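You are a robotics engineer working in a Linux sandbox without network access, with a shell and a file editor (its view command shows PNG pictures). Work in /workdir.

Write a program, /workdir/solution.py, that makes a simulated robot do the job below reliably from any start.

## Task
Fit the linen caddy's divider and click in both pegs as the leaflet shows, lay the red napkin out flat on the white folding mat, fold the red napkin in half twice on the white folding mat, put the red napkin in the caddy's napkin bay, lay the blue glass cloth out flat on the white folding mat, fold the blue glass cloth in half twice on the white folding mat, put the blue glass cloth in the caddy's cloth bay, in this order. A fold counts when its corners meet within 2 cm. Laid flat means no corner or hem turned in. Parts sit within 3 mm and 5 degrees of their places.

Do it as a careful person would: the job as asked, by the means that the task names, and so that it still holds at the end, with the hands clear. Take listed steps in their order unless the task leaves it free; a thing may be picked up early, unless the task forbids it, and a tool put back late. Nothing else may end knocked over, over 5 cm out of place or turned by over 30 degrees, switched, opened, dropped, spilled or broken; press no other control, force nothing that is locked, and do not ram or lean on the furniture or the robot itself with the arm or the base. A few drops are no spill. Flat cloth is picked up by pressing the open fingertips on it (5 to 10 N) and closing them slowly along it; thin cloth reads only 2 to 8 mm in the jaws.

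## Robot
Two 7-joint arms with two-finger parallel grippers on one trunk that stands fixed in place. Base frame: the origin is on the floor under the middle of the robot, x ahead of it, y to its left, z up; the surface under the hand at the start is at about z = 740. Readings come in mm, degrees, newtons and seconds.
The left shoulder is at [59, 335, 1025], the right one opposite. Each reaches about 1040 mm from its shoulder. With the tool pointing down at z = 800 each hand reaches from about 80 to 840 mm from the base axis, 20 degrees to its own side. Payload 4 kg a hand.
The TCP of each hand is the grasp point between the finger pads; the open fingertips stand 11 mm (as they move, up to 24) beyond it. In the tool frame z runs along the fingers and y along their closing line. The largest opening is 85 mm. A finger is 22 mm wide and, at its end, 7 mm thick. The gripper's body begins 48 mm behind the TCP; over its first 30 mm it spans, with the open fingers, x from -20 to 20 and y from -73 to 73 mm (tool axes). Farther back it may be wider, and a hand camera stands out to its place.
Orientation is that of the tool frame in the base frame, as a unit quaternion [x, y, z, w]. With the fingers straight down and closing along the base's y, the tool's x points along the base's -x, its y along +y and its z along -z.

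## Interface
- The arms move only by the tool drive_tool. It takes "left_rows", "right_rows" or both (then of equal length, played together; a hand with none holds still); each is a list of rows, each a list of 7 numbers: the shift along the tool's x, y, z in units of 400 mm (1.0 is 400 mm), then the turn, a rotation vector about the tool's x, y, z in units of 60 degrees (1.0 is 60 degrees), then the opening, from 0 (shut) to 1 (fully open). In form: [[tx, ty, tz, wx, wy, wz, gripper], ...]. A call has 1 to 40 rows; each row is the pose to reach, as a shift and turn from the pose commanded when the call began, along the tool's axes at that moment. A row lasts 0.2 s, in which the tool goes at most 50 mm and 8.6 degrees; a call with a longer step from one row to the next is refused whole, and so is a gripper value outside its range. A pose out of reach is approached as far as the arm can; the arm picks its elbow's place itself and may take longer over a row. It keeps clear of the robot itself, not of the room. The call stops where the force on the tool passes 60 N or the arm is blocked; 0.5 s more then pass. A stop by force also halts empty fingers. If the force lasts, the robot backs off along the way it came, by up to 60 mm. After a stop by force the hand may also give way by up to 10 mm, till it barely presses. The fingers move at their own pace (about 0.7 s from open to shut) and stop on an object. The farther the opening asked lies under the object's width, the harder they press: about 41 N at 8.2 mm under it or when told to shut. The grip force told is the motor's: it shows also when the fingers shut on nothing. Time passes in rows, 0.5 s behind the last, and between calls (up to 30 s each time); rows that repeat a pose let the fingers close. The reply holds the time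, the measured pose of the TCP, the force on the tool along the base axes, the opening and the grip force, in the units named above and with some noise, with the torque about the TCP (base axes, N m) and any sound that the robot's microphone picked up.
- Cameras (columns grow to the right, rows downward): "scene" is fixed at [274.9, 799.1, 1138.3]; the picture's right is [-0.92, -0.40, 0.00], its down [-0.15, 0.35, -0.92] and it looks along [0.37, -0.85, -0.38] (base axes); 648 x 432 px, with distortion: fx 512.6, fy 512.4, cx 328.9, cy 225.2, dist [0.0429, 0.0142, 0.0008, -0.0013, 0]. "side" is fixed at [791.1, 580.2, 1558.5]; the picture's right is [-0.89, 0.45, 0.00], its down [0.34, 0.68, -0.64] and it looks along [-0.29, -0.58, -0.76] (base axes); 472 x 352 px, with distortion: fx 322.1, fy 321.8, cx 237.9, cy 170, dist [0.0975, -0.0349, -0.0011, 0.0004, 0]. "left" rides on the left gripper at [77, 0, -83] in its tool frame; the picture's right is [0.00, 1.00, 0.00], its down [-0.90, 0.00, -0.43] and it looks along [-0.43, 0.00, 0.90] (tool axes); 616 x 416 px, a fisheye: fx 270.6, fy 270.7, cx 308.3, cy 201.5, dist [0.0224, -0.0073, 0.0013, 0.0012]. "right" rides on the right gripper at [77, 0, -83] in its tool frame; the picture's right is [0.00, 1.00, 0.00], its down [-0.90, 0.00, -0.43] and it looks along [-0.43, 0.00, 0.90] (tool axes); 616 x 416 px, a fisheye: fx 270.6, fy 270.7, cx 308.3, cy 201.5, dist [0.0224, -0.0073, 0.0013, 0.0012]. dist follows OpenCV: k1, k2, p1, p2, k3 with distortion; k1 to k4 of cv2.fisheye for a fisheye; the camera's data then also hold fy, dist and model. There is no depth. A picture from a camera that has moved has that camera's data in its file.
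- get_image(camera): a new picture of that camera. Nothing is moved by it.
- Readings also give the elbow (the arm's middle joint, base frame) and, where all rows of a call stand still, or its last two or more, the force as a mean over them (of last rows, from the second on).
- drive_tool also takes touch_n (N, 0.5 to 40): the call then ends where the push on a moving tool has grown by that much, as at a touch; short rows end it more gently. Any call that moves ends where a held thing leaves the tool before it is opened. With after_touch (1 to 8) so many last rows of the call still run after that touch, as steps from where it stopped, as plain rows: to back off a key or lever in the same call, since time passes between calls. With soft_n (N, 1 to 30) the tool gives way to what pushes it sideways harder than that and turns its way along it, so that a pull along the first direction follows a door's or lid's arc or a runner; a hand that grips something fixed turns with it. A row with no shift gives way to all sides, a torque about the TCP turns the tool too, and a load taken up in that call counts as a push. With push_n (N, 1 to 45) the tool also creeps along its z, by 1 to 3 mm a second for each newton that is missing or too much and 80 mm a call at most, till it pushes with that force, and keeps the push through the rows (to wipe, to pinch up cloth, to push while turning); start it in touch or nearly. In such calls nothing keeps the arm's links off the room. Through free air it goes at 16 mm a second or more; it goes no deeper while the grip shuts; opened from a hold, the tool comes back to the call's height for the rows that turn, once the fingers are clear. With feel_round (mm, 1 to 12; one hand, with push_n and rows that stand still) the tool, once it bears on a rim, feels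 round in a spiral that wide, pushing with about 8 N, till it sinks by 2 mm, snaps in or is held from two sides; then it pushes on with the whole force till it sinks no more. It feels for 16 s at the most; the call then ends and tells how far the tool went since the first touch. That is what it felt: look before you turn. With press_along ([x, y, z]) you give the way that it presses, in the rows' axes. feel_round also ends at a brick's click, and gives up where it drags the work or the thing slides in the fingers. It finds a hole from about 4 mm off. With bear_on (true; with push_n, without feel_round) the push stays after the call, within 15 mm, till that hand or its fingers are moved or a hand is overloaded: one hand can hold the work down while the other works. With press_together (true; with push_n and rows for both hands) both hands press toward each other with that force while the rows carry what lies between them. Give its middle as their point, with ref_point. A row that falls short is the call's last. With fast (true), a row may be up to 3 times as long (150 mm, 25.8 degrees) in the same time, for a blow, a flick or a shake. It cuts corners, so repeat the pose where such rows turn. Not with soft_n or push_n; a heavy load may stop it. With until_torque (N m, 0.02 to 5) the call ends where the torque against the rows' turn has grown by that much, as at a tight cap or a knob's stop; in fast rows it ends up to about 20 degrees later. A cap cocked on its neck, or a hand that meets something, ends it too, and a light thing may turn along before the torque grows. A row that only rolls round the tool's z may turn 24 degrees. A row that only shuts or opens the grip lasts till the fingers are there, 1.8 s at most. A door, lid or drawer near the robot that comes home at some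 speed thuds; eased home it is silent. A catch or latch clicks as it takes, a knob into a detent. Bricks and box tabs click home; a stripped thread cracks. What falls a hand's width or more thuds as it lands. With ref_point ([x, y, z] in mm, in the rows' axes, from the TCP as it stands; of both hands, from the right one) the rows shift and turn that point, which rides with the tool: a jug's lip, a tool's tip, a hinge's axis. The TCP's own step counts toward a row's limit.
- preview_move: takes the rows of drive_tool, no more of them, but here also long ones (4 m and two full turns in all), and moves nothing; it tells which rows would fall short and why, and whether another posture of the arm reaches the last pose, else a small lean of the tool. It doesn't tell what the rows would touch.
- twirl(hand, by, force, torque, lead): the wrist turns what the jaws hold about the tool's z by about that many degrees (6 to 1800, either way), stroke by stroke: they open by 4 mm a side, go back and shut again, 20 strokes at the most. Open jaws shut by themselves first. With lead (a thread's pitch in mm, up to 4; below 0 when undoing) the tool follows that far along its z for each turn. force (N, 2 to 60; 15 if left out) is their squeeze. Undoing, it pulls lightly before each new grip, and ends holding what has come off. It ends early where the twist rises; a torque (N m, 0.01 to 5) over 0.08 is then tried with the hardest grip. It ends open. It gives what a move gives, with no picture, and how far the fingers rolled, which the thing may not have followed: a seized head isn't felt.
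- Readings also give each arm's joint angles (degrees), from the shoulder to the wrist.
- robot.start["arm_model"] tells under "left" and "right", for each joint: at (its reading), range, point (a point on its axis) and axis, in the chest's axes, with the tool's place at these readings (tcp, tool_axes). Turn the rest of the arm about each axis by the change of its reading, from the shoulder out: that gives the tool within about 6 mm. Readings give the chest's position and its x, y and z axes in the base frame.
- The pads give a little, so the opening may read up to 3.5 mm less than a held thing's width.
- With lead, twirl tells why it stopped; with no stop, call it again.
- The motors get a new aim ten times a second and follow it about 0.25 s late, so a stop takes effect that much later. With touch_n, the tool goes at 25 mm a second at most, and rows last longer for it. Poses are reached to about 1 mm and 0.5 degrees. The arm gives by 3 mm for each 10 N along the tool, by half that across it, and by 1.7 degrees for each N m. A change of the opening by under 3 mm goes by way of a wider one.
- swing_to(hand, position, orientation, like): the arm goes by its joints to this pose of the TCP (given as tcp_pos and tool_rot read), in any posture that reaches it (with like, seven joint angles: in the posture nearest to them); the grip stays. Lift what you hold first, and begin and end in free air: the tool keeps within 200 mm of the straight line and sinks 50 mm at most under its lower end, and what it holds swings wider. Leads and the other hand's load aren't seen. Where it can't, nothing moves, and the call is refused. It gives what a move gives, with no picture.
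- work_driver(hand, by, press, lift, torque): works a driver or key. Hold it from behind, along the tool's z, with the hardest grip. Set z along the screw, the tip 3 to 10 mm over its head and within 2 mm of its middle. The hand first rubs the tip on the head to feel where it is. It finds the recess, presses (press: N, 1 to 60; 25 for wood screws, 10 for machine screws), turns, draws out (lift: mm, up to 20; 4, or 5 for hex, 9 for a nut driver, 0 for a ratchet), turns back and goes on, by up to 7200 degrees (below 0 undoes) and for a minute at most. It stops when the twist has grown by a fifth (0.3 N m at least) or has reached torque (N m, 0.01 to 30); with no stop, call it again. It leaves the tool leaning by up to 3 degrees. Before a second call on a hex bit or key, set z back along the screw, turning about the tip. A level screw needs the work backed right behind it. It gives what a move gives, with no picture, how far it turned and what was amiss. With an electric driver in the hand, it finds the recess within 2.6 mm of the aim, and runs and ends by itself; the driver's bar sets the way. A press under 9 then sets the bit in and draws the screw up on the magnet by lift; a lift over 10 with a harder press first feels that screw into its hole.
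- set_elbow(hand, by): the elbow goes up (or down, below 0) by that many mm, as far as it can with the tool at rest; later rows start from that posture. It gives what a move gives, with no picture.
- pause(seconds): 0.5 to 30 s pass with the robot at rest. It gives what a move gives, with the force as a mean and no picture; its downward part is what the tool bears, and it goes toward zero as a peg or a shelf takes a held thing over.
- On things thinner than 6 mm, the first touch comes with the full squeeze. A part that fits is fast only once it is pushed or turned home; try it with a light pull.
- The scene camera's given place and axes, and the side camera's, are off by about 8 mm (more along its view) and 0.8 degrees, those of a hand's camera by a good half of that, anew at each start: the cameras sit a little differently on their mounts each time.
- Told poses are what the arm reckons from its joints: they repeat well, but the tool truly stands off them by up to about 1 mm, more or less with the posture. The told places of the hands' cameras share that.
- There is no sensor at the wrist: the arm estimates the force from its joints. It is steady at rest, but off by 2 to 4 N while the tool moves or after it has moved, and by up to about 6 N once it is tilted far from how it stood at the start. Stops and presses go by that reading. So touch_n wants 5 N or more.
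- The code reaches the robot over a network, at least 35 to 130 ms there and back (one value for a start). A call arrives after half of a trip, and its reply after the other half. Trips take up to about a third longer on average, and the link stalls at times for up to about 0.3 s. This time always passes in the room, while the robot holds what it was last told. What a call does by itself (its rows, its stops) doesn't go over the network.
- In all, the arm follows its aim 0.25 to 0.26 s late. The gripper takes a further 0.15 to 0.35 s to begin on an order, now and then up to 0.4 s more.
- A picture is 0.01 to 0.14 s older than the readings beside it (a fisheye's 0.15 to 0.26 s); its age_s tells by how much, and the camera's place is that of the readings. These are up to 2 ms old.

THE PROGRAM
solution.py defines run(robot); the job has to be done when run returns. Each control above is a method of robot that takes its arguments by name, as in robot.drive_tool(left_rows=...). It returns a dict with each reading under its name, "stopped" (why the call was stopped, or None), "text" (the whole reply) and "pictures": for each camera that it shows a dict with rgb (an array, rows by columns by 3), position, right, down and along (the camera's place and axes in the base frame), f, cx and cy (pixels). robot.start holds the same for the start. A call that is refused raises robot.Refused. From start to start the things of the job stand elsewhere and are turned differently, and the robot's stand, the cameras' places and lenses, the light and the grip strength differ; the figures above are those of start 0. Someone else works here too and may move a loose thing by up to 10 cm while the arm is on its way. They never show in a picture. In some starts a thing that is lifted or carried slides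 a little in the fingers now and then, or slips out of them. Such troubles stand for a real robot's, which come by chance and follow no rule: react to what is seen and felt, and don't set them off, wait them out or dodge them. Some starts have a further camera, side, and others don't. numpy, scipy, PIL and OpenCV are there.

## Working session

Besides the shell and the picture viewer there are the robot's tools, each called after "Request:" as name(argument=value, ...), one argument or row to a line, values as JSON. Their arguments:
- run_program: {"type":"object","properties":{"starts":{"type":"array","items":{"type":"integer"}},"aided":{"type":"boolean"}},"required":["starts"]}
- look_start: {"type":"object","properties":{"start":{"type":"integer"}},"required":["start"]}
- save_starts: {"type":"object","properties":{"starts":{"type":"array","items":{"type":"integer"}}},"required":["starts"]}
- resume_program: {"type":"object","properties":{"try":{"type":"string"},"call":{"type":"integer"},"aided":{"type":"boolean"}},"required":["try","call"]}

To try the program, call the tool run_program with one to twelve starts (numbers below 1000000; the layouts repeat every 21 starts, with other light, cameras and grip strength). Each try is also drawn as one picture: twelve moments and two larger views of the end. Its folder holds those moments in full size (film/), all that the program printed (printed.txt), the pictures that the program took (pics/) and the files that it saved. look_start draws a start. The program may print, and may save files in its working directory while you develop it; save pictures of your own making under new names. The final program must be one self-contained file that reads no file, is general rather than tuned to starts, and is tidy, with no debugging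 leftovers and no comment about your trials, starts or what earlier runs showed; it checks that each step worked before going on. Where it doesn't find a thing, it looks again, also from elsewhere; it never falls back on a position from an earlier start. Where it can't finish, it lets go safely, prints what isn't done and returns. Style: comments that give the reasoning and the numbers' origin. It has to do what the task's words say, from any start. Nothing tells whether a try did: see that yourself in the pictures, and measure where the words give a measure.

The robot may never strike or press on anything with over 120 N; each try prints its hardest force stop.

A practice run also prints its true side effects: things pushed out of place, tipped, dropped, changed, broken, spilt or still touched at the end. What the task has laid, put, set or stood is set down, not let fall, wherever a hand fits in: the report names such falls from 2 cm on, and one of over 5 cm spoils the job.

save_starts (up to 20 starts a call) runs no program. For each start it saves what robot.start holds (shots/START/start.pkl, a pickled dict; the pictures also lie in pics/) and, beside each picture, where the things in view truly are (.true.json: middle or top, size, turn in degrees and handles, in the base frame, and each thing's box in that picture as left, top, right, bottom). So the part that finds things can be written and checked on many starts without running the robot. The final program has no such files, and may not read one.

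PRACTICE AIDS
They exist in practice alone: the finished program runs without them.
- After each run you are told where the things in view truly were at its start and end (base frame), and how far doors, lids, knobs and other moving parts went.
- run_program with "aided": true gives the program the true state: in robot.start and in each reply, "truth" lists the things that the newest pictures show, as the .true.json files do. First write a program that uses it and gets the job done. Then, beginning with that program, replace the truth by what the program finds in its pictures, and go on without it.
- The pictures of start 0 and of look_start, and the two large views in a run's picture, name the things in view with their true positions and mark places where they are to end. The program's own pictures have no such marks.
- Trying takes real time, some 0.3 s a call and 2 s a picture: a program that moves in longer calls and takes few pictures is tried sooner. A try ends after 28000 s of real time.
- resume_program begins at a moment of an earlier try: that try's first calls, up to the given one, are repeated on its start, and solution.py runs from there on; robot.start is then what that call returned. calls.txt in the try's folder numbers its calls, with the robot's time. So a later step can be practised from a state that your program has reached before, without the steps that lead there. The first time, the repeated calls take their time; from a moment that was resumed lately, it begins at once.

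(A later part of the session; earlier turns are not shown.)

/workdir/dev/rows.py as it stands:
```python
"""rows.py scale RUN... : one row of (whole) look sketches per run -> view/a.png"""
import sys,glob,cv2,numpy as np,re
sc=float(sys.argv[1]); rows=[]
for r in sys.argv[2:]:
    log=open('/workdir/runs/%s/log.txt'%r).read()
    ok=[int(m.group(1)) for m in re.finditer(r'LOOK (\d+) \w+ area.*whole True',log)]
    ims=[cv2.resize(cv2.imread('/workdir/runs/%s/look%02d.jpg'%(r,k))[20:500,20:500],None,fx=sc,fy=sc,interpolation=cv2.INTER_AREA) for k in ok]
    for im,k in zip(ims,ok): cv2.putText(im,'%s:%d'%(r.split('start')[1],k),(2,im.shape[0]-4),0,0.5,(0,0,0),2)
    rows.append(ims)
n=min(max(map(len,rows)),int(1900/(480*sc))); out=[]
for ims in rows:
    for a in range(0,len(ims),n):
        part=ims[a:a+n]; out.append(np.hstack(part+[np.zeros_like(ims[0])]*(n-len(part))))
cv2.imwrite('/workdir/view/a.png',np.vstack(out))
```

View /workdir/view/a.png

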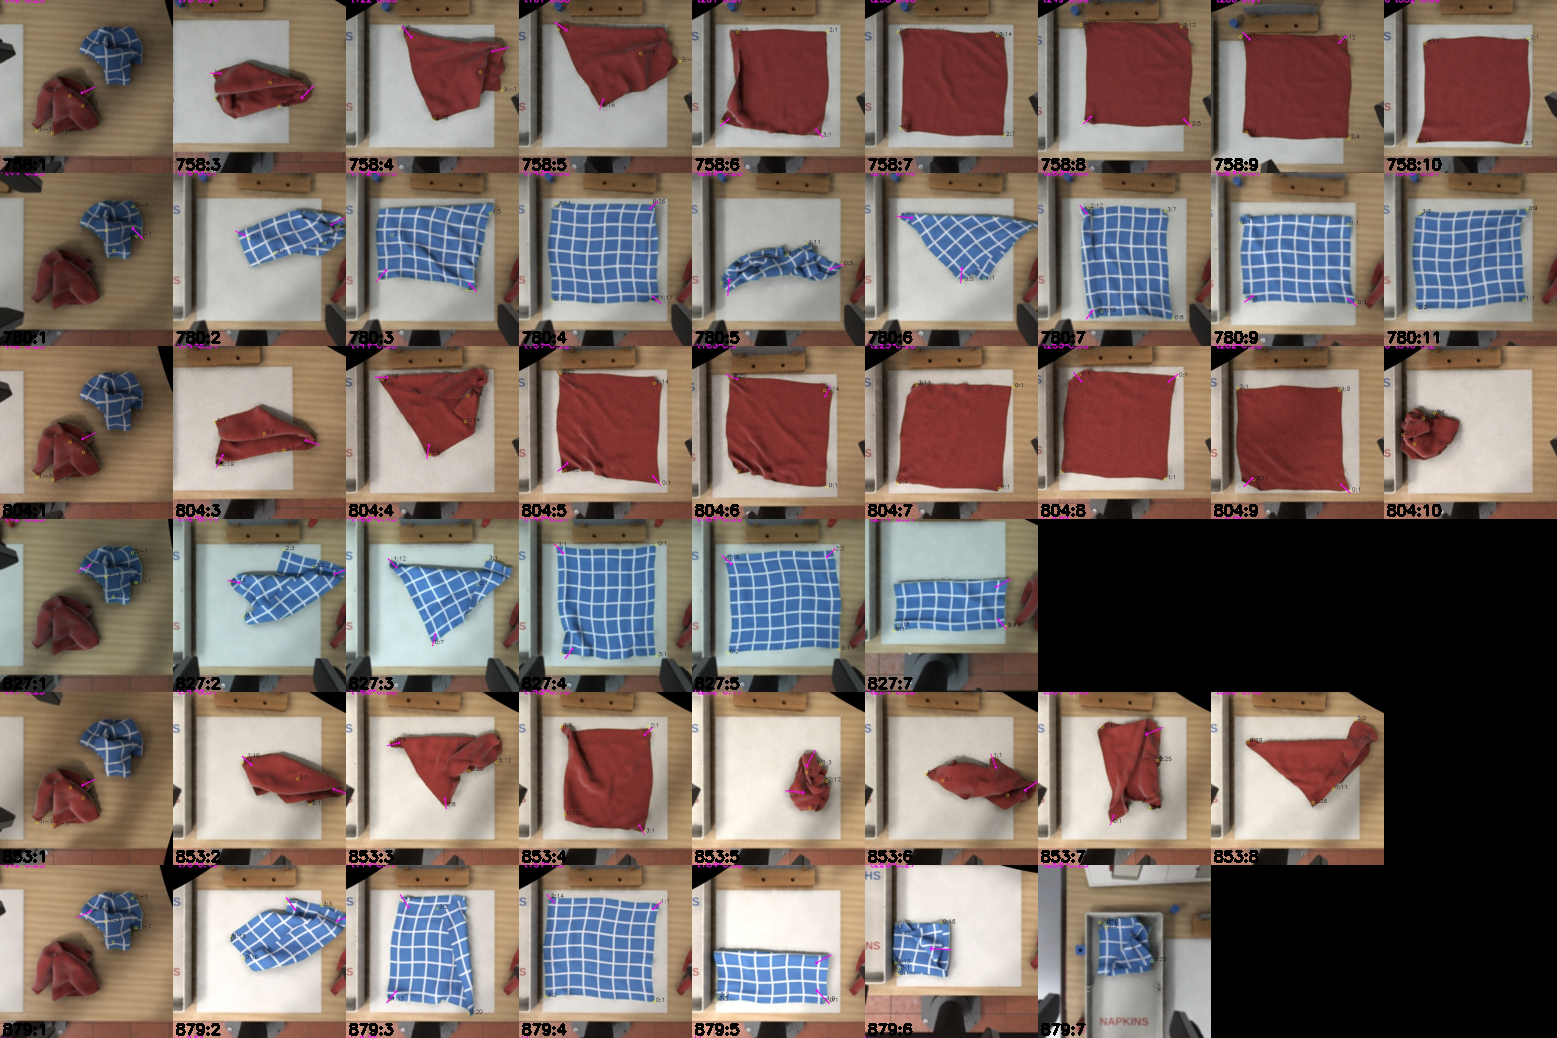

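```bash
cd /workdir; for s in 853 879 902 905; do echo "=== $s"; grep -E "MOVE|pinched \[|Laying|SETBACK|ONCE|TWICE|STOWED|flat\?|STROKE|lays|put_down|SHORT|PREVIEW|over pitch|travel|TRUTH down|above bay" runs/048_start$s/log.txt | grep -v CHECKP | cut -c1-260; done
```

```text
=== 853
 MOVE drag [0.8] [('c3', 42, 33, 'z-1')]
  pinched [('r', 'W42', 'lean0', 2.3)]  r:c3[-36, -7, -14] r:c0[14, -33, -16]
 MOVE pair 0.63 [0.85, 0.8] [('c1', -1, 3, 'z10'), ('c3', 80, 61, 'z1')]
  pinched [('l', 'W36', 'lean0', 2.0), ('r', 'W42', 'lean-4', 2.0)]  l:c1[4, 0, 12] l:c2[-16, -20, -9] r:c3[-60, -40, -19]
  lays [(0, 6.0), (-180, 27.0)] flip to -1.0 False
  TRUTH down  l:c1[4, -1, 12] r:c3[25, 53, 7] t=100 [[19, -99, 23], [96, 135, 19], [-78, -35, 9], [42, -168, 40]] open 0.38 top 55 d [247, 244, 182, 74, 117, 309]
 MOVE pair 0.49 [0.85, 0.95] [('c1', 5, 8, 'z15'), ('c2', -1, 2, 'z8')]
  pinched [('l', 'W36', 'lean0', 2.0), ('r', 'W30', 'lean7', 1.6)]  l:c1[-2, 0, 11] r:c2[-8, 0, 9]
  lays [(0, 8.0), (-180, 28.0)] flip to 1.0 False
  TRUTH down  l:c1[-4, 0, 10] r:c2[-7, -1, 9] t=134 [[-101, 111, 12], [135, 117, 18], [137, -112, 16], [-151, -108, 1]] open 0.74 top 26 d [237, 230, 289, 225, 327, 365]
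 MOVE pair 0.75 [0.95, 0.95] [('c3', -3, -2, 'z1'), ('c2', -3, -7, 'z1')]
SHORT [('left hand out of reach, approached as far as the arm can', 'row 21 (row 21: the arm would meet the other arm; short by 20.0 mm and 2.0 degrees)')] {'l': [53, 52, -32, 64, 29, 73, -26], 'r': [20, 40, 23, 83, -19, 63, -130]}
travel: a pose is out of reach
SHORT [('left hand out of reach, approached as far as the arm can', 'row 2 (row 2: the arm would meet the other arm; short by 29.0 mm and 0.0 degrees)')] {'l': [54, 49, -32, 59, 27, 79, -24]}
  pinched [('l', 'W30', 'lean0', 1.6), ('r', 'W30', 'lean0', 1.6)]  l:c3[3, 5, -5] r:c2[-2, -4, -2]
  lays [(0, 10.0), (-180, 54.0)] flip to 1.0 False
  PREVIEW right hand would fall short: row 1, 2, 3, 4, 5, 6 (row 1: joint 6, 7 at its end (1 is at the shoulder); short by 70.0 mm and 31.0 degrees; another posture of the arm reaches the last pose)
  PREVIEW right hand would fall short: row 1, 2, 3, 4 (row 1: joint 6, 7 at its end (1 is at the shoulder); short by 119.0 mm and 32.0 degrees; another posture of the arm reaches the last pose)
Laying out the red cloth: the arms would not reach.
SHORT [('right hand out of reach, approached as far as the arm can', 'row 5 (row 5: joint 6, 7 at its end (1 is at the shoulder); short by 5.0 mm and 5.0 degrees)')] {'r': [37, 36, 106, 122, -69, 117, -175]}
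SHORT [('right hand out of reach, approached as far as the arm can', 'row 1 (row 1: joint 6, 7 at its end (1 is at the shoulder); short by 8.0 mm and 7.0 degrees)')] {'r': [37, 36, 106, 122, -69, 117, -175]}
travel: a pose is out of reach
  put_down: the right arm finds no way
SHORT [('right hand out of reach, approached as far as the arm can', 'row 4 (row 4: joint 7 at its end (1 is at the shoulder); short by 3.0 mm and 2.0 degrees)')] {'r': [33, 54, 90, 138, -80, 106, -175], 'l': [-21, 15, 9, 96, -3, 59, 10]}
SHORT [('right hand out of reach, approached as far as the arm can', 'row 1 (row 1: joint 6, 7 at its end (1 is at the shoulder); short by 6.0 mm and 4.0 degrees)')] {'r': [33, 63, 98, 137, -79, 117, -175], 'l': [-21, 15, 8, 96, -4, 59, 10]}
travel: a pose is out of reach
 MOVE pair 0.05 [0.17, 0.39] [('c0', 44, 55, 'z1'), ('c1', 18, 32, 'z3')]
  pinched [('l', 'W52', 'lean-23', 4.4), ('r', 'W52', 'lean0', 2.3)]  l:c3[47, -12, 11] r:c0[-9, -10, -16] r:c1[-29, 28, -11]
  lays [(0, 9.0), (-180, 33.0)] flip to -1.0 False
  PREVIEW left hand would fall short: row 4, 5 (row 4: joint 7 at its end (1 is at the shoulder); short by 43.0 mm and 0.0 degrees; another posture of the arm reaches the last pose)
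  PREVIEW left hand would fall short: row 1, 2, 3, 4 (row 1: joint 7 at its end (1 is at the shoulder); short by 136.0 mm and 24.0 degrees; another posture of the arm reaches the last pose)
Laying out the red cloth: the arms would not reach.
SHORT [('left hand out of reach, approached as far as the arm can', 'row 5 (row 5: joint 7 at its end (1 is at the shoulder); short by 17.0 mm and 6.0 degrees)')] {'l': [-7, 51, -110, 110, 87, 87, 176]}
SHORT [('left hand out of reach, approached as far as the arm can', 'row 1 (row 1: joint 7 at its end (1 is at the shoulder); short by 16.0 mm and 6.0 degrees)')] {'l': [0, 62, -119, 110, 93, 103, 176]}
travel: a pose is out of reach
 MOVE pair 0.48 [0.8, 0.61] [('c1', -2, -1, 'z1'), ('c2', 84, -16, 'z1')]
  pinched [('l', 'W42', 'lean-7', 2.0), ('r', 'W48', 'lean0', 2.9)]  l:c1[-5, 1, -2] r:c2[-2, 32, -13]
  lays [(0, 9.0), (-180, 31.0)] flip to -1.0 False
  TRUTH down  l:c1[-5, 1, -3] r:c2[59, 57, -7] t=293 [[-124, 35, 1], [132, 55, 7], [49, -81, 30], [-86, -73, 4]] open 0.41 top 37 d [257, 161, 138, 115, 211, 254]
 MOVE pair 0.54 [0.95, 0.33] [('c0', -2, 0, 'z1'), ('c2', 40, 79, 'z25')]
  pinched [('l', 'W30', 'lean0', 0.0), ('r', 'W52', 'lean0', 8.1)]  l:c0[0, 2, -1] r:c2[-71, 7, 7]
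  pinched [('l', 'W39', 'lean0', 1.6)]  l:c0[-1, 1, 13]
  lays [(0, 5.0), (-180, 26.0)] flip to 1.0 False
  TRUTH down  l:c0[-4, 0, 14] r:c2[-49, 27, -8] t=345 [[92, 139, 22], [-28, -101, 12], [105, -167, 16], [-67, -44, 26]] open 0.43 top 31 d [269, 149, 212, 243, 307, 70]
SETBACK the red cloth won't lie flat
=== 879
 MOVE drag [0.79] [('c3', 56, -44, 'z-1')]
  pinched [('r', 'W42', 'lean0', 3.2)]  r:c3[-43, 9, -11]
 MOVE pair 0.51 [0.75, 0.79] [('c2', 2, -7, 'z2'), ('c3', 59, -54, 'z3')]
  pinched [('l', 'W43', 'lean-15', 2.1), ('r', 'W42', 'lean-8', 2.9)]  l:c2[0, 1, -3] r:c3[-51, 29, -14]
  lays [(0, 10.0), (180, 21.0)] flip to -1.0 False
  TRUTH down  l:c2[-1, 1, -4] r:c3[-39, 42, -31] t=102 [[-172, -94, 21], [-137, 115, 17], [127, 81, 4], [120, -14, 2]] open 0.74 top 28 d [212, 267, 96, 304, 348, 289]
 MOVE pair 0.76 [0.75, 0.8] [('c2', 8, -6, 'z1'), ('c1', 1, -1, 'z15')]
  pinched [('l', 'W43', 'lean8', 2.5), ('r', 'W42', 'lean0', 1.5)]  l:c2[-1, 0, -2] r:c1[-4, 0, 15]
  lays [(0, 10.0), (180, 45.0)] flip to 1.0 False
  TRUTH down  l:c2[-4, 0, -2] r:c1[-4, 0, 14] t=143 [[-139, -135, 1], [126, -143, 23], [126, 132, 7], [-126, 165, 2]] open 0.98 top 23 d [267, 276, 255, 301, 377, 399]
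  flat? gaps [1.6 1.3 0.8 1.9] waves 13 short 1 area 1.03
 MOVE fold [] [('c1', -3, -2, 'z1'), ('c2', 1, 0, 'z14')]
  pinched [('r', 'W30', 'lean0', 2.1), ('l', 'W30', 'lean-8', 1.5)]  r:c1[-4, 0, -1] l:c2[-1, 0, 13]
  TRUTH over pitch [26, -7]  r:c1[-6, 0, 0] r:c0[-2, 19, -6] l:c2[-1, 1, 13] l:c3[6, 11, -10] t=174 [[-139, -136, 1], [-130, -126, 16], [-116, 154, 24], [-123, 166, 2]] open 0.51 top 24 d [20, 281, 26, 303, 292, 293]
ONCE t=184 sides [305, 133, 318, 139] ERR [((0, 1), [4, 9, 8]), ((3, 2), [-11, 4, 6])] z [1, 9, 8, 2] top 19
 MOVE fold [] [('c0', -1, 0, 'z1'), ('c1', 68, 101, 'z9')]
  pinched [('r', 'W52', 'lean-20', 2.9), ('l', 'W50', 'lean0', 3.6)]  r:c1[1, -1, 3] r:c0[5, -41, -15] l:c1[-63, -30, 10]
  TRUTH over pitch [21, 2]  r:c1[-1, -1, 3] r:c3[2, 22, -9] r:c2[7, 32, -3] l:c1[-91, 44, 1] t=214 [[3, 48, 19], [-113, 154, 21], [-137, 168, 1], [-124, 166, 1]] open 0.25 top 41 d [157, 34, 13, 175, 186, 25]
TWICE t=228 sides [153, 150, 156, 140] SPREAD xy 187 3d 187 [[96, -90], [-16, 36], [-48, 30], [-32, 26]] z [18, 13, 1, 1] top 38
 MOVE stow [] [('c0', 26, -72, 'z18')]
  pinched [('l', 'W58', 'lean0', 7.2)]  l:c0[72, 11, 20]
  TRUTH above bay t=256 [[255, 209, 194], [257, 324, 61], [260, 346, 65], [243, 333, 67]] open 0.09 top 209 d [175, 22, 21, 177, 188, 17]
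  TRUTH down t=260 [[114, 212, 35], [217, 344, 16], [218, 355, 3], [204, 337, 3]] open 0.21 top 46 d [168, 17, 22, 157, 179, 19]
STOWED t=268 sides [161, 163, 155, 123] SPREAD xy 180 3d 182 [[-76, -102], [29, 32], [31, 44], [17, 26]] z [25, 16, 3, 3] top 43 in bay [-69. -84.] [96. 75.]
=== 902
 MOVE drag [0.8] [('c3', 42, 34, 'z-1')]
  pinched [('r', 'W42', 'lean0', 3.1)]  r:c3[-38, -8, -14] r:c0[10, -38, -16]
 MOVE pair 0.69 [0.95, 0.8] [('c2', -2, -3, 'z10'), ('c3', 96, 44, 'z0')]
  pinched [('l', 'W35', 'lean0', 0.0), ('r', 'W42', 'lean0', 2.9)]  l:c2[-1, -32, -9] r:c3[-45, -55, -16]
  pinched [('l', 'W44', 'lean0', 0.0)]  l:c2[-5, -2, -5]
  pinched [('l', 'W53', 'lean0', 1.9)]  l:c2[-1, 0, 1]
  lays [(0, 7.0), (180, 19.0)] flip to 1.0 False
  TRUTH down  l:c2[-3, 0, 1] r:c3[-16, 49, -2] t=109 [[34, -164, 8], [4, 125, 1], [131, 108, 10], [109, -94, 29]] open 0.43 top 50 d [291, 128, 205, 104, 289, 245]
 MOVE pair 0.87 [0.95, 0.8] [('c1', -2, 0, 'z1'), ('c0', -2, 1, 'z7')]
  pinched [('l', 'W35', 'lean0', 1.7), ('r', 'W42', 'lean0', 1.7)]  l:c1[0, -1, 0] r:c0[-2, 0, 9]
  lays [(0, 10.0), (180, 29.0)] flip to 1.0 False
  TRUTH down  l:c1[-2, 0, 0] r:c0[0, 0, 12] t=143 [[141, -139, 19], [139, 133, 7], [-137, 150, 6], [-116, -130, 14]] open 0.97 top 19 d [273, 277, 281, 258, 402, 367]
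  flat? gaps [1.1 3.7 7.2 0.6] waves 16 short 20 area 0.99
 MOVE pair 0.70 [0.95, 0.95] [('c2', -2, 1, 'z6'), ('c3', 3, -11, 'z14')]
  pinched [('l', 'W35', 'lean0', 1.7), ('r', 'W35', 'lean-8', 1.7)]  l:c2[2, 0, 0] r:c3[4, 0, 8]
  lays [(0, 12.0), (180, 129.0)] flip to 1.0 True
  TRUTH down  l:c2[3, 0, -1] r:c3[5, 0, 8] t=177 [[-152, -134, 1], [-135, 153, 1], [136, 138, 7], [135, -140, 16]] open 0.97 top 20 d [288, 272, 279, 288, 397, 400]
  flat? gaps [3.6 0.9 4.6 5.9] waves 10 short 7 area 1.00
 MOVE fold [] [('c3', -3, 0, 'z1'), ('c2', 1, -6, 'z7')]
  pinched [('r', 'W35', 'lean-3', 1.7), ('l', 'W35', 'lean0', 1.7)]  r:c3[-1, 0, -1] l:c2[-8, -1, -2]
  TRUTH over pitch [26, 7]  r:c3[-1, 0, -1] r:c0[4, 18, -5] l:c2[-5, 0, -1] l:c1[11, 14, -5] t=208 [[-146, -135, 1], [-132, 154, 0], [-112, 155, 8], [-138, -124, 14]] open 0.49 top 43 d [290, 21, 281, 18, 293, 279]
ONCE t=218 sides [298, 133, 301, 144] ERR [((0, 3), [6, 13, 7]), ((1, 2), [13, -2, 17])] z [1, 0, 17, 8] top 42
 MOVE fold [] [('c0', -5, 2, 'z1'), ('c3', 66, 93, 'z8')]
  pinched [('l', 'W36', 'lean-3', 1.9), ('r', 'W45', 'lean-7', 2.9)]  l:c3[8, 0, 8] l:c0[5, -29, -6] r:c3[-69, -32, -10]
  TRUTH over pitch [21, 22]  l:c3[6, 0, 8] l:c2[17, 13, 9] l:c1[12, 25, -5] r:c0[-45, 85, -39] t=248 [[-96, 90, 24], [-133, 157, 0], [-135, 146, 15], [-120, 146, 23]] open 0.22 top 35 d [80, 18, 17, 60, 68, 28]
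TWICE t=258 sides [136, 152, 142, 168] SPREAD xy 94 3d 94 [[23, -58], [-14, 17], [-16, 7], [7, 35]] z [7, 0, 16, 2] top 28
 MOVE stow [] [('c0', 38, 36, 'z7')]
  pinched [('l', 'W44', 'lean0', 3.6)]  l:c0[-40, -5, -2]
  TRUTH above bay t=287 [[-149, 237, 43], [-110, 225, 71], [-143, 228, 65], [-135, 250, 28]] open 0.09 top 196 d [49, 33, 43, 24, 24, 55]
  TRUTH down t=291 [[-144, 229, 4], [-110, 222, 2], [-124, 238, 16], [-133, 260, 3]] open 0.23 top 33 d [34, 25, 27, 32, 25, 44]
STOWED t=302 sides [146, 169, 158, 137] SPREAD xy 44 3d 44 [[-18, -8], [19, -16], [2, 0], [-4, 22]] z [3, 2, 15, 3] top 33 in bay [-95. -80.] [62. 81.]
=== 905
 MOVE drag [0.8] [('c1', 6, 7, 'z-1')]
  pinched [('r', 'W42', 'lean0', 3.5)]  r:c1[-1, 4, -8]
 MOVE pair 0.68 [0.95, 0.77] [('c2', 28, 6, 'z2'), ('c1', 27, 10, 'z6')]
  pinched [('l', 'W35', 'lean0', 2.0), ('r', 'W42', 'lean0', 3.2)]  l:c2[-1, 5, -12] l:c3[-33, 20, -12] r:c1[-13, 2, 0] r:c0[19, -23, -13]
  lays [(0, 8.0), (-180, 45.0)] flip to -1.0 False
  TRUTH down  l:c2[-18, 53, -32] r:c1[-4, -3, -12] t=100 [[-95, -138, 1], [110, -169, 0], [62, 104, 1], [-42, 149, 16]] open 0.74 top 21 d [208, 278, 115, 293, 289, 354]
 MOVE pair 0.72 [0.4, 0.95] [('c3', 6, -5, 'z16'), ('c0', -1, 2, 'z1')]
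  pinched [('l', 'W52', 'lean7', 2.8), ('r', 'W35', 'lean-3', 1.5)]  l:c3[5, 0, 3] r:c0[-3, -1, 0]
  lays [(0, 10.0), (-180, 29.0)] flip to 1.0 False
  TRUTH down  l:c3[7, -1, 2] r:c0[-4, 0, 2] t=136 [[124, -134, 11], [-115, -131, 26], [-121, 162, 1], [127, 132, 10]] open 0.96 top 26 d [240, 295, 250, 267, 385, 359]
  flat? gaps [ 5.6  1.3 16.   0.9] waves 21 short 2 area 1.03
 STROKE [152.2 156.7] 15.957744699571837
  flat? gaps [ 5.4  1.5 15.2  1.5] waves 14 short -1 area 1.04
 MOVE pair 0.65 [0.95, 0.95] [('c2', -1, 1, 'z-1'), ('c1', 6, -2, 'z26')]
Laying out the blue cloth: stopped in row 3 (left hand): the force on the tool passed its limit at 66 N (the readings are from after the stop); the commanded pose is now the measured one.
  flat? gaps [ 5.3  2.3 14.5  1.6] waves 15 short -1 area 1.04
 MOVE pair 0.61 [0.95, 0.95] [('c3', 14, 6, 'z1'), ('c0', 0, -1, 'z6')]
  pinched [('l', 'W35', 'lean0', 2.5), ('r', 'W35', 'lean0', 1.5)]  l:c3[-1, -5, -8] r:c0[4, -1, 13]
 312:0.0Laying out the blue cloth: it slid from the fingers.
 MOVE pair 0.64 [0.2, 0.8] [('c1', 3, -6, 'z1'), ('c0', 7, 0, 'z19')]
  pinched [('l', 'W52', 'lean-15', 2.5), ('r', 'W42', 'lean0', 1.5)]  l:c1[6, 0, -1] r:c0[1, -1, 10]
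  lays [(0, 10.0), (-180, 24.0)] flip to -1.0 False
  TRUTH down  l:c1[6, 0, -2] r:c0[1, 0, 10] t=249 [[146, -124, 19], [137, 122, 8], [-107, 179, 9], [-124, -69, 11]] open 0.95 top 31 d [247, 251, 249, 276, 396, 324]
  flat? gaps [12.2  4.  19.6  2.4] waves 19 short 10 area 1.03
 STROKE [-140.6  -87.6] 12.194542729469715
 STROKE [182.3 148.4] 19.578645842121585
  flat? gaps [3.8 2.1 5.3 0.6] waves 15 short 18 area 1.02
 MOVE pair 0.80 [0.95, 0.95] [('c2', 4, 2, 'z16'), ('c3', 7, 2, 'z16')]
  pinched [('l', 'W35', 'lean0', 5.2), ('r', 'W35', 'lean0', 2.5)]  l:c2[-4, 2, 14] r:c3[0, 0, 15]
  lays [(0, 9.0), (-180, 123.0)] flip to 1.0 True
Laying out the blue cloth: stopped in row 20 (left hand): the arm was blocked; the commanded pose is now the measured one.
 MOVE pair 0.82 [0.95, 0.8] [('c0', -2, 1, 'z1'), ('c3', 3, 4, 'z1')]
SHORT [('left hand out of reach, approached as far as the arm can', 'row 17 (row 17: the arm would meet the other arm; short by 26.0 mm and 1.0 degrees)')] {'l': [37, 32, -22, 96, 25, 53, -66]}
travel: a pose is out of reach
Laying out the blue cloth: the right arm finds no way.
SETBACK the blue cloth won't lie flat
```

```bash
cd /workdir; for s in 927 951 974 1000; do echo "=== $s"; grep -E "MOVE|pinched \[|Laying|SETBACK|ONCE|TWICE|STOWED|flat\?|STROKE|lays|put_down|SHORT|PREVIEW|over pitch|travel|above bay" runs/048_start$s/log.txt | grep -v CHECKP | cut -c1-230; done;  python3 dev/rows.py 0.34 048_start902 048_start905 048_start927 048_start951 048_start974 048_start1000
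```

```text
=== 927
 MOVE drag [0.63] [('c3', 35, 35, 'z-1')]
  pinched [('r', 'W47', 'lean0', 3.1)]  r:c3[-36, 4, -15] r:c0[6, -36, -17]
 MOVE pair 0.60 [0.95, 0.61] [('c1', -3, 0, 'z1'), ('c3', 87, 18, 'z1')]
  pinched [('l', 'W30', 'lean0', 1.6), ('r', 'W48', 'lean0', 3.1)]  l:c1[3, 0, 5] r:c3[-18, -38, -14]
  lays [(0, 6.0), (180, 51.0)] flip to -1.0 False
 MOVE drag [0.95] [('c1', -2, -2, 'z3')]
  pinched [('r', 'W30', 'lean-11', 1.6)]  r:c1[5, 0, 14] r:c2[26, -17, -11]
 MOVE pair 0.32 [0.63, 0.52] [('c3', 45, 9, 'z1'), ('c0', 68, -27, 'z2')]
  pinched [('l', 'W47', 'lean-11', 6.2), ('r', 'W51', 'lean0', 1.6)]  l:c3[37, 6, -5] r:c0[30, -24, -7]
  lays [(0, 10.0), (180, 32.0)] flip to 1.0 False
 MOVE pair 0.44 [0.8, 0.95] [('c0', -2, -1, 'z1'), ('c1', -2, -1, 'z4')]
  pinched [('l', 'W42', 'lean-3', 2.0), ('r', 'W30', 'lean-19', 1.6)]  l:c0[-1, 0, -2] r:c1[5, 0, 5]
  lays [(0, 5.0), (180, 28.0)] flip to 1.0 False
 MOVE pair 0.53 [0.8, 0.8] [('c3', 168, 26, 'z48'), ('c0', 4, 3, 'z12')]
  pinched [('l', 'W42', 'lean7', 0.0), ('r', 'W42', 'lean0', 2.0)]  l:c3[-31, -148, 30] r:c0[6, 0, 9]
  pinched [('l', 'W51', 'lean7', 0.0)]  l:c3[-33, -139, 29]
  pinched [('l', 'W60', 'lean7', 0.0)]  l:c3[-31, -134, 29]
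Laying out the red cloth: the fingers missed the cloth.
 MOVE pair 0.26 [0.95, 0.23] [('c1', 5, 5, 'z28'), ('c2', -1, -6, 'z1')]
  pinched [('l', 'W30', 'lean-3', 1.6), ('r', 'W52', 'lean-7', 3.5)]  l:c1[-8, 0, 7] r:c2[8, 1, -2]
  lays [(0, 10.0), (180, 32.0)] flip to 1.0 False
  PREVIEW left hand would fall short: row 4, 5 (row 4: joint 6, 7 at its end (1 is at the shoulder); short by 41.0 mm and 1.0 degrees; another posture of the arm reaches the last pose)
  PREVIEW left hand would fall short: row 1, 2, 3, 4 (row 1: joint 7 at its end (1 is at the shoulder); short by 125.0 mm and 29.0 degrees; another posture of the arm reaches the last pose)
Laying out the red cloth: the arms would not reach.
SHORT [('left hand out of reach, approached as far as the arm can', 'row 8 (row 8: joint 6, 7 at its end (1 is at the shoulder); short by 15.0 mm and 8.0 degrees)')] {'l': [-3, 55, -114, 108, 79, 117, 175]}
SHORT [('left hand out of reach, approached as far as the arm can', 'row 1 (row 1: joint 6, 7 at its end (1 is at the shoulder); short by 9.0 mm and 7.0 degrees)')] {'l': [-3, 55, -114, 108, 79, 117, 175]}
travel: a pose is out of reach
SETBACK the red cloth won't lie flat
=== 951
 MOVE drag [0.8] [('c1', 6, 10, 'z-1')]
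  pinched [('r', 'W42', 'lean0', 3.2)]  r:c1[-4, 3, -8]
 MOVE pair 0.69 [0.95, 0.8] [('c2', 32, -9, 'z1'), ('c1', 19, 6, 'z-1')]
  pinched [('l', 'W30', 'lean0', 2.0), ('r', 'W42', 'lean0', 2.7)]  l:c2[-11, 6, -12] r:c1[-3, 0, -9] r:c0[-32, -24, -12]
  lays [(0, 10.0), (180, 45.0)] flip to -1.0 False
 MOVE pair 0.73 [0.95, 0.8] [('c0', 7, 4, 'z1'), ('c1', 16, 8, 'z2')]
  pinched [('l', 'W30', 'lean0', 2.4), ('r', 'W42', 'lean0', 2.4)]  l:c0[5, 0, 0] r:c1[-7, 0, 1]
  lays [(0, 10.0), (180, 23.0)] flip to 1.0 False
  PREVIEW left hand would fall short: row 4, 5, 6 (row 4: joint 6, 7 at its end (1 is at the shoulder); short by 125.0 mm and 0.0 degrees; another posture of the arm reaches the last pose)
  PREVIEW left hand would fall short: row 1, 2, 3, 4, 5, 6 (row 1: joint 7 at its end (1 is at the shoulder); short by 136.0 mm and 35.0 degrees; another posture of the arm reaches the last pose)
Laying out the blue cloth: the arms would not reach.
SHORT [('left hand out of reach, approached as far as the arm can', 'row 5 (row 5: joint 6, 7 at its end (1 is at the shoulder); short by 15.0 mm and 7.0 degrees)')] {'l': [-7, 58, -115, 113, 90, 116, 175]}
SHORT [('left hand out of reach, approached as far as the arm can', 'row 1 (row 1: joint 6, 7 at its end (1 is at the shoulder); short by 14.0 mm and 7.0 degrees)')] {'l': [-6, 58, -115, 113, 90, 116, 175]}
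travel: a pose is out of reach
 MOVE pair 0.78 [0.8, 0.8] [('c0', 4, 9, 'z4'), ('c1', 12, 16, 'z-1')]
  pinched [('l', 'W42', 'lean0', 2.7), ('r', 'W42', 'lean0', 2.4)]  l:c0[7, -1, 0] r:c1[-18, 1, 0]
  lays [(0, 9.0), (180, 24.0)] flip to 1.0 False
  flat? gaps [ 1.   2.9 14.7  6.6] waves 19 short 5 area 1.03
 STROKE [ 165.3 -148.3] 14.684491594300734
  flat? gaps [1.3 1.8 1.5 2.3] waves 11 short 15 area 1.02
 MOVE pair 0.80 [0.95, 0.95] [('c2', -5, -2, 'z1'), ('c1', 1, -7, 'z15')]
  pinched [('l', 'W30', 'lean0', 0.0), ('r', 'W30', 'lean8', 0.0)]  l:c2[6, 9, -10] r:c1[2, 23, -5]
  pinched [('l', 'W39', 'lean0', 0.9), ('r', 'W39', 'lean7', 1.5)]  l:c2[7, 0, -2] r:c1[13, 0, 11]
  pinched [('l', 'W48', 'lean0', 2.0)]  l:c2[11, -1, 18]
  lays [(0, 13.0), (180, 34.0)] flip to 1.0 False
  flat? gaps [4.1 3.1 1.1 0.3] waves 13 short 2 area 1.03
 MOVE fold [] [('c1', -2, 1, 'z2'), ('c2', 0, 1, 'z5')]
  pinched [('r', 'W30', 'lean0', 2.0), ('l', 'W30', 'lean-3', 0.0)]  r:c1[1, 0, 4] l:c2[0, -24, -7]
  pinched [('l', 'W39', 'lean-4', 1.5)]  l:c2[-8, 0, 4]
  TRUTH over pitch [25, -23]  r:c1[1, 0, 4] r:c0[-9, 14, -13] l:c2[-8, 0, 4] l:c3[1, 4, -15] t=291 [[-143, -123, 1], [-127, -130, 18], [-115, 161, 24], [-123, 172, 8]] open 0.49 top 27 d [24, 292, 21, 296, 287, 303]
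ONCE t=301 sides [318, 122, 312, 150] ERR [((0, 1), [-4, 12, 3]), ((3, 2), [-15, 10, 8])] z [1, 4, 12, 4] top 32
SETBACK the arms would not reach
=== 974
 MOVE drag [0.8] [('c3', 42, 35, 'z-1')]
  pinched [('r', 'W42', 'lean0', 3.6)]  r:c0[10, -30, -14] r:c3[-38, -9, -14]
 MOVE pair 0.69 [0.95, 0.8] [('c2', -3, -1, 'z4'), ('c3', 83, 54, 'z1')]
  pinched [('l', 'W35', 'lean0', 1.7), ('r', 'W42', 'lean0', 2.6)]  l:c2[0, 1, 12] r:c3[-54, -41, -12]
  lays [(0, 5.0), (180, 21.0)] flip to 1.0 False
 MOVE pair 0.87 [0.8, 0.95] [('c2', -3, 0, 'z2'), ('c1', -4, 0, 'z1')]
  pinched [('l', 'W42', 'lean0', 1.7), ('r', 'W35', 'lean0', 2.0)]  l:c2[-1, 0, 15] r:c1[-1, 0, 0]
  lays [(0, 17.0), (180, 32.0)] flip to 1.0 False
  flat? gaps [2.1 6.1 0.6 1.3] waves 11 short 18 area 0.96
 MOVE pair 0.70 [0.95, 0.95] [('c3', 6, -4, 'z30'), ('c0', -6, 3, 'z1')]
  pinched [('l', 'W35', 'lean0', 1.7), ('r', 'W35', 'lean-7', 0.0)]  l:c3[-6, 0, 31] r:c0[-8, 21, -8]
  pinched [('r', 'W44', 'lean-7', 0.0)]  r:c0[-7, 28, -9]
  pinched [('r', 'W53', 'lean-8', 0.7)]  r:c0[0, 17, -10]
Laying out the red cloth: the fingers missed the cloth.
  flat? gaps [ 6.3  6.   1.3 41.8] waves 21 short 22 area 0.92
 MOVE pair 0.70 [0.95, 0.95] [('c3', -11, -22, 'z3'), ('c0', -5, -5, 'z3')]
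  pinched [('l', 'W35', 'lean0', 2.0), ('r', 'W35', 'lean-12', 5.0)]  l:c3[-20, -1, 16] r:c0[3, 12, -10]
  lays [(0, 8.0), (180, 119.0)] flip to 1.0 True
  flat? gaps [ 6.8  8.8 47.6  1. ] waves 28 short 19 area 0.93
 MOVE pair 0.81 [0.8, 0.84] [('c2', -4, 2, 'z1'), ('c1', -2, -1, 'z1')]
  pinched [('l', 'W42', 'lean0', 2.0), ('r', 'W39', 'lean-15', 2.0)]  l:c2[0, 0, 8] r:c1[2, 0, 0]
  lays [(0, 8.0), (180, 30.0)] flip to 1.0 False
  flat? gaps [ 2.3 12.6  2.4 39.8] waves 19 short 6 area 0.96
 STROKE [ 156.1 -147.7] 12.551265136379095
 STROKE [-120.4  156.7] 39.751851119649494
 MOVE pair 0.72 [0.95, 0.34] [('c0', -13, 14, 'z0'), ('c1', 7, 2, 'z16')]
  pinched [('l', 'W35', 'lean-7', 1.7), ('r', 'W52', 'lean0', 2.0)]  l:c0[16, -1, 1] r:c1[-5, 0, 15]
  lays [(0, 8.0), (180, 19.0)] flip to 1.0 False
  PREVIEW left hand would fall short: row 4, 5, 6 (row 4: joint 6, 7 at its end (1 is at the shoulder); short by 102.0 mm and 0.0 degrees; another posture of the arm reaches the last pose)
  PREVIEW left hand would fall short: row 1, 2, 3, 4, 5 (row 1: joint 7 at its end (1 is at the shoulder); short by 142.0 mm and 35.0 degrees; another posture of the arm reaches the last pose)
Laying out the red cloth: the arms would not reach.
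SHORT [('left hand out of reach, approached as far as the arm can', 'row 5 (row 5: joint 7 at its end (1 is at the shoulder); short by 16.0 mm and 8.0 degrees)')] {'l': [-9, 57, -114, 115, 92, 107, 176]}
SHORT [('left hand out of reach, approached as far as the arm can', 'row 1 (row 1: joint 7 at its end (1 is at the shoulder); short by 15.0 mm and 8.0 degrees)')] {'l': [-10, 55, -113, 115, 92, 104, 175]}
travel: a pose is out of reach
SETBACK the red cloth won't lie flat
=== 1000
 MOVE drag [0.8] [('c1', 8, 8, 'z-1')]
  pinched [('r', 'W42', 'lean0', 4.0)]  r:c1[-3, 1, -9]
 MOVE pair 0.67 [0.95, 0.76] [('c3', 51, -44, 'z1'), ('c0', 22, 5, 'z1')]
  pinched [('l', 'W35', 'lean0', 3.6), ('r', 'W43', 'lean0', 2.4)]  l:c3[-44, 18, -14] r:c0[-7, 11, -12] r:c1[13, 8, -14]
  lays [(0, 5.0), (-180, 34.0)] flip to 1.0 False
 MOVE pair 0.77 [0.95, 0.95] [('c2', -2, 2, 'z1'), ('c0', 55, 13, 'z19')]
  pinched [('l', 'W35', 'lean0', 1.9), ('r', 'W35', 'lean0', 1.6)]  l:c2[-2, -1, 0] r:c0[-11, -23, 12]
  lays [(0, 4.0), (-180, 49.0)] flip to 1.0 False
Laying out the blue cloth: it slid from the fingers.
 MOVE pair 0.40 [0.39, 0.8] [('c3', 79, -28, 'z4'), ('c0', 0, 12, 'z8')]
  pinched [('l', 'W52', 'lean-7', 3.6), ('r', 'W42', 'lean0', 1.9)]  l:c3[25, -38, -7] r:c0[17, 20, 13]
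  lays [(0, 7.0), (-180, 36.0)] flip to 1.0 False
  flat? gaps [ 2.8 16.  74.2  6. ] waves 25 short 16 area 0.88
 MOVE pair 0.82 [0.95, 0.8] [('c1', 3, -1, 'z19'), ('c0', 2, -1, 'z11')]
  pinched [('l', 'W35', 'lean0', 2.4), ('r', 'W42', 'lean0', 5.2)]  l:c1[-5, 0, 10] r:c0[12, 1, 11]
Laying out the blue cloth: it slid from the fingers.
 MOVE pair 0.74 [0.8, 0.71] [('c0', 6, 10, 'z2'), ('c1', 0, 6, 'z3')]
  pinched [('l', 'W42', 'lean0', 1.9), ('r', 'W44', 'lean0', 3.1)]  l:c0[-5, 0, 0] r:c1[-4, 0, 1]
  lays [(0, 8.0), (-180, 33.0)] flip to 1.0 False
  flat? gaps [ 2.7 18.1  3.3  1. ] waves 12 short 17 area 1.00
 STROKE [ 160.3 -141.2] 18.055246580234346
  flat? gaps [ 2.  10.3  3.8  4. ] waves 12 short 3 area 1.02
 MOVE pair 0.78 [0.95, 0.95] [('c2', -2, 0, 'z1'), ('c1', -1, -7, 'z6')]
SHORT [('left hand out of reach, approached as far as the arm can', 'row 21 (row 21: the arm would meet the other arm; short by 16.0 mm and 1.0 degrees)')] {'l': [59, 60, -26, 42, 26, 83, -29], 'r': [13, 42, 25, 79, -30, 64, -113]
travel: a pose is out of reach
SHORT [('left hand out of reach, approached as far as the arm can', 'row 1 (row 1: the arm would meet the other arm; short by 40.0 mm and 0.0 degrees)')] {'l': [59, 60, -26, 42, 26, 83, -29]}
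Laying out the blue cloth: the left arm finds no way.
  flat? gaps [ 3.1 10.4  3.8  3.7] waves 12 short 4 area 1.02
 MOVE pair 0.63 [0.95, 0.95] [('c0', -1, 2, 'z8'), ('c3', 0, 0, 'z10')]
  pinched [('l', 'W35', 'lean0', 1.6), ('r', 'W35', 'lean0', 1.9)]  l:c0[5, 1, 16] r:c3[-5, 0, 16]
  lays [(0, 11.0), (-180, 55.0)] flip to 1.0 False
  flat? gaps [2.5 1.1 0.6 6.6] waves 12 short 6 area 1.02
 MOVE fold [] [('c3', -3, 0, 'z1'), ('c0', -5, 0, 'z1')]
  pinched [('r', 'W35', 'lean-3', 1.6), ('l', 'W35', 'lean0', 1.6)]  r:c3[-1, -1, 0] l:c0[0, -1, -2]
  TRUTH over pitch [24, 8]  r:c3[-1, 0, -1] r:c2[-3, 13, -3] l:c0[-1, 1, 0] l:c1[1, 9, -8] t=370 [[-101, 144, 10], [-106, 149, 1], [-137, -150, 9], [-127, -144, 16]] open 0.49 top 24 d [11, 301, 13, 290, 297, 295]
ONCE t=380 sides [308, 128, 306, 137] ERR [((0, 1), [13, 0, -19]), ((3, 2), [-3, -11, -6])] z [20, 1, 4, 10] top 20
 MOVE fold [] [('c2', 0, 0, 'z4'), ('c3', 70, 93, 'z10')]
  pinched [('l', 'W52', 'lean-7', 2.9), ('r', 'W50', 'lean-4', 1.6)]  l:c2[5, -1, -2] l:c3[6, -1, 8] r:c2[-52, -83, -22]
  TRUTH over pitch [12, 27]  l:c2[4, -1, -2] l:c3[4, -1, 8] l:c1[-4, -8, -19] l:c0[26, 9, -4] r:c1[-74, 27, -36] t=411 [[-129, 132, 1], [-92, 139, 1], [-108, 138, 12], [-112, 138, 21]] open 0.25 top 34 d [37, 19, 9, 26, 24, 28]
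TWICE t=422 sides [165, 146, 143, 158] SPREAD xy 38 3d 38 [[-16, -11], [22, -4], [2, 5], [-8, 9]] z [3, 1, 18, 12] top 33
 MOVE stow [] [('c1', 138, 30, 'z1')]
  pinched [('l', 'W58', 'lean0', 5.5)]  l:c1[-29, -82, -19]
  TRUTH above bay t=452 [[242, 358, 84], [238, 327, 73], [265, 339, 74], [259, 349, 64]] open 0.1 top 209 d [33, 29, 15, 27, 31, 31]
STOWED t=461 sides [171, 143, 136, 148] SPREAD xy 30 3d 37 [[-3, 17], [2, -13], [-8, -6], [8, 3]] z [3, 8, 31, 25] top 46 in bay [-66. -68.] [103.  77.]
```

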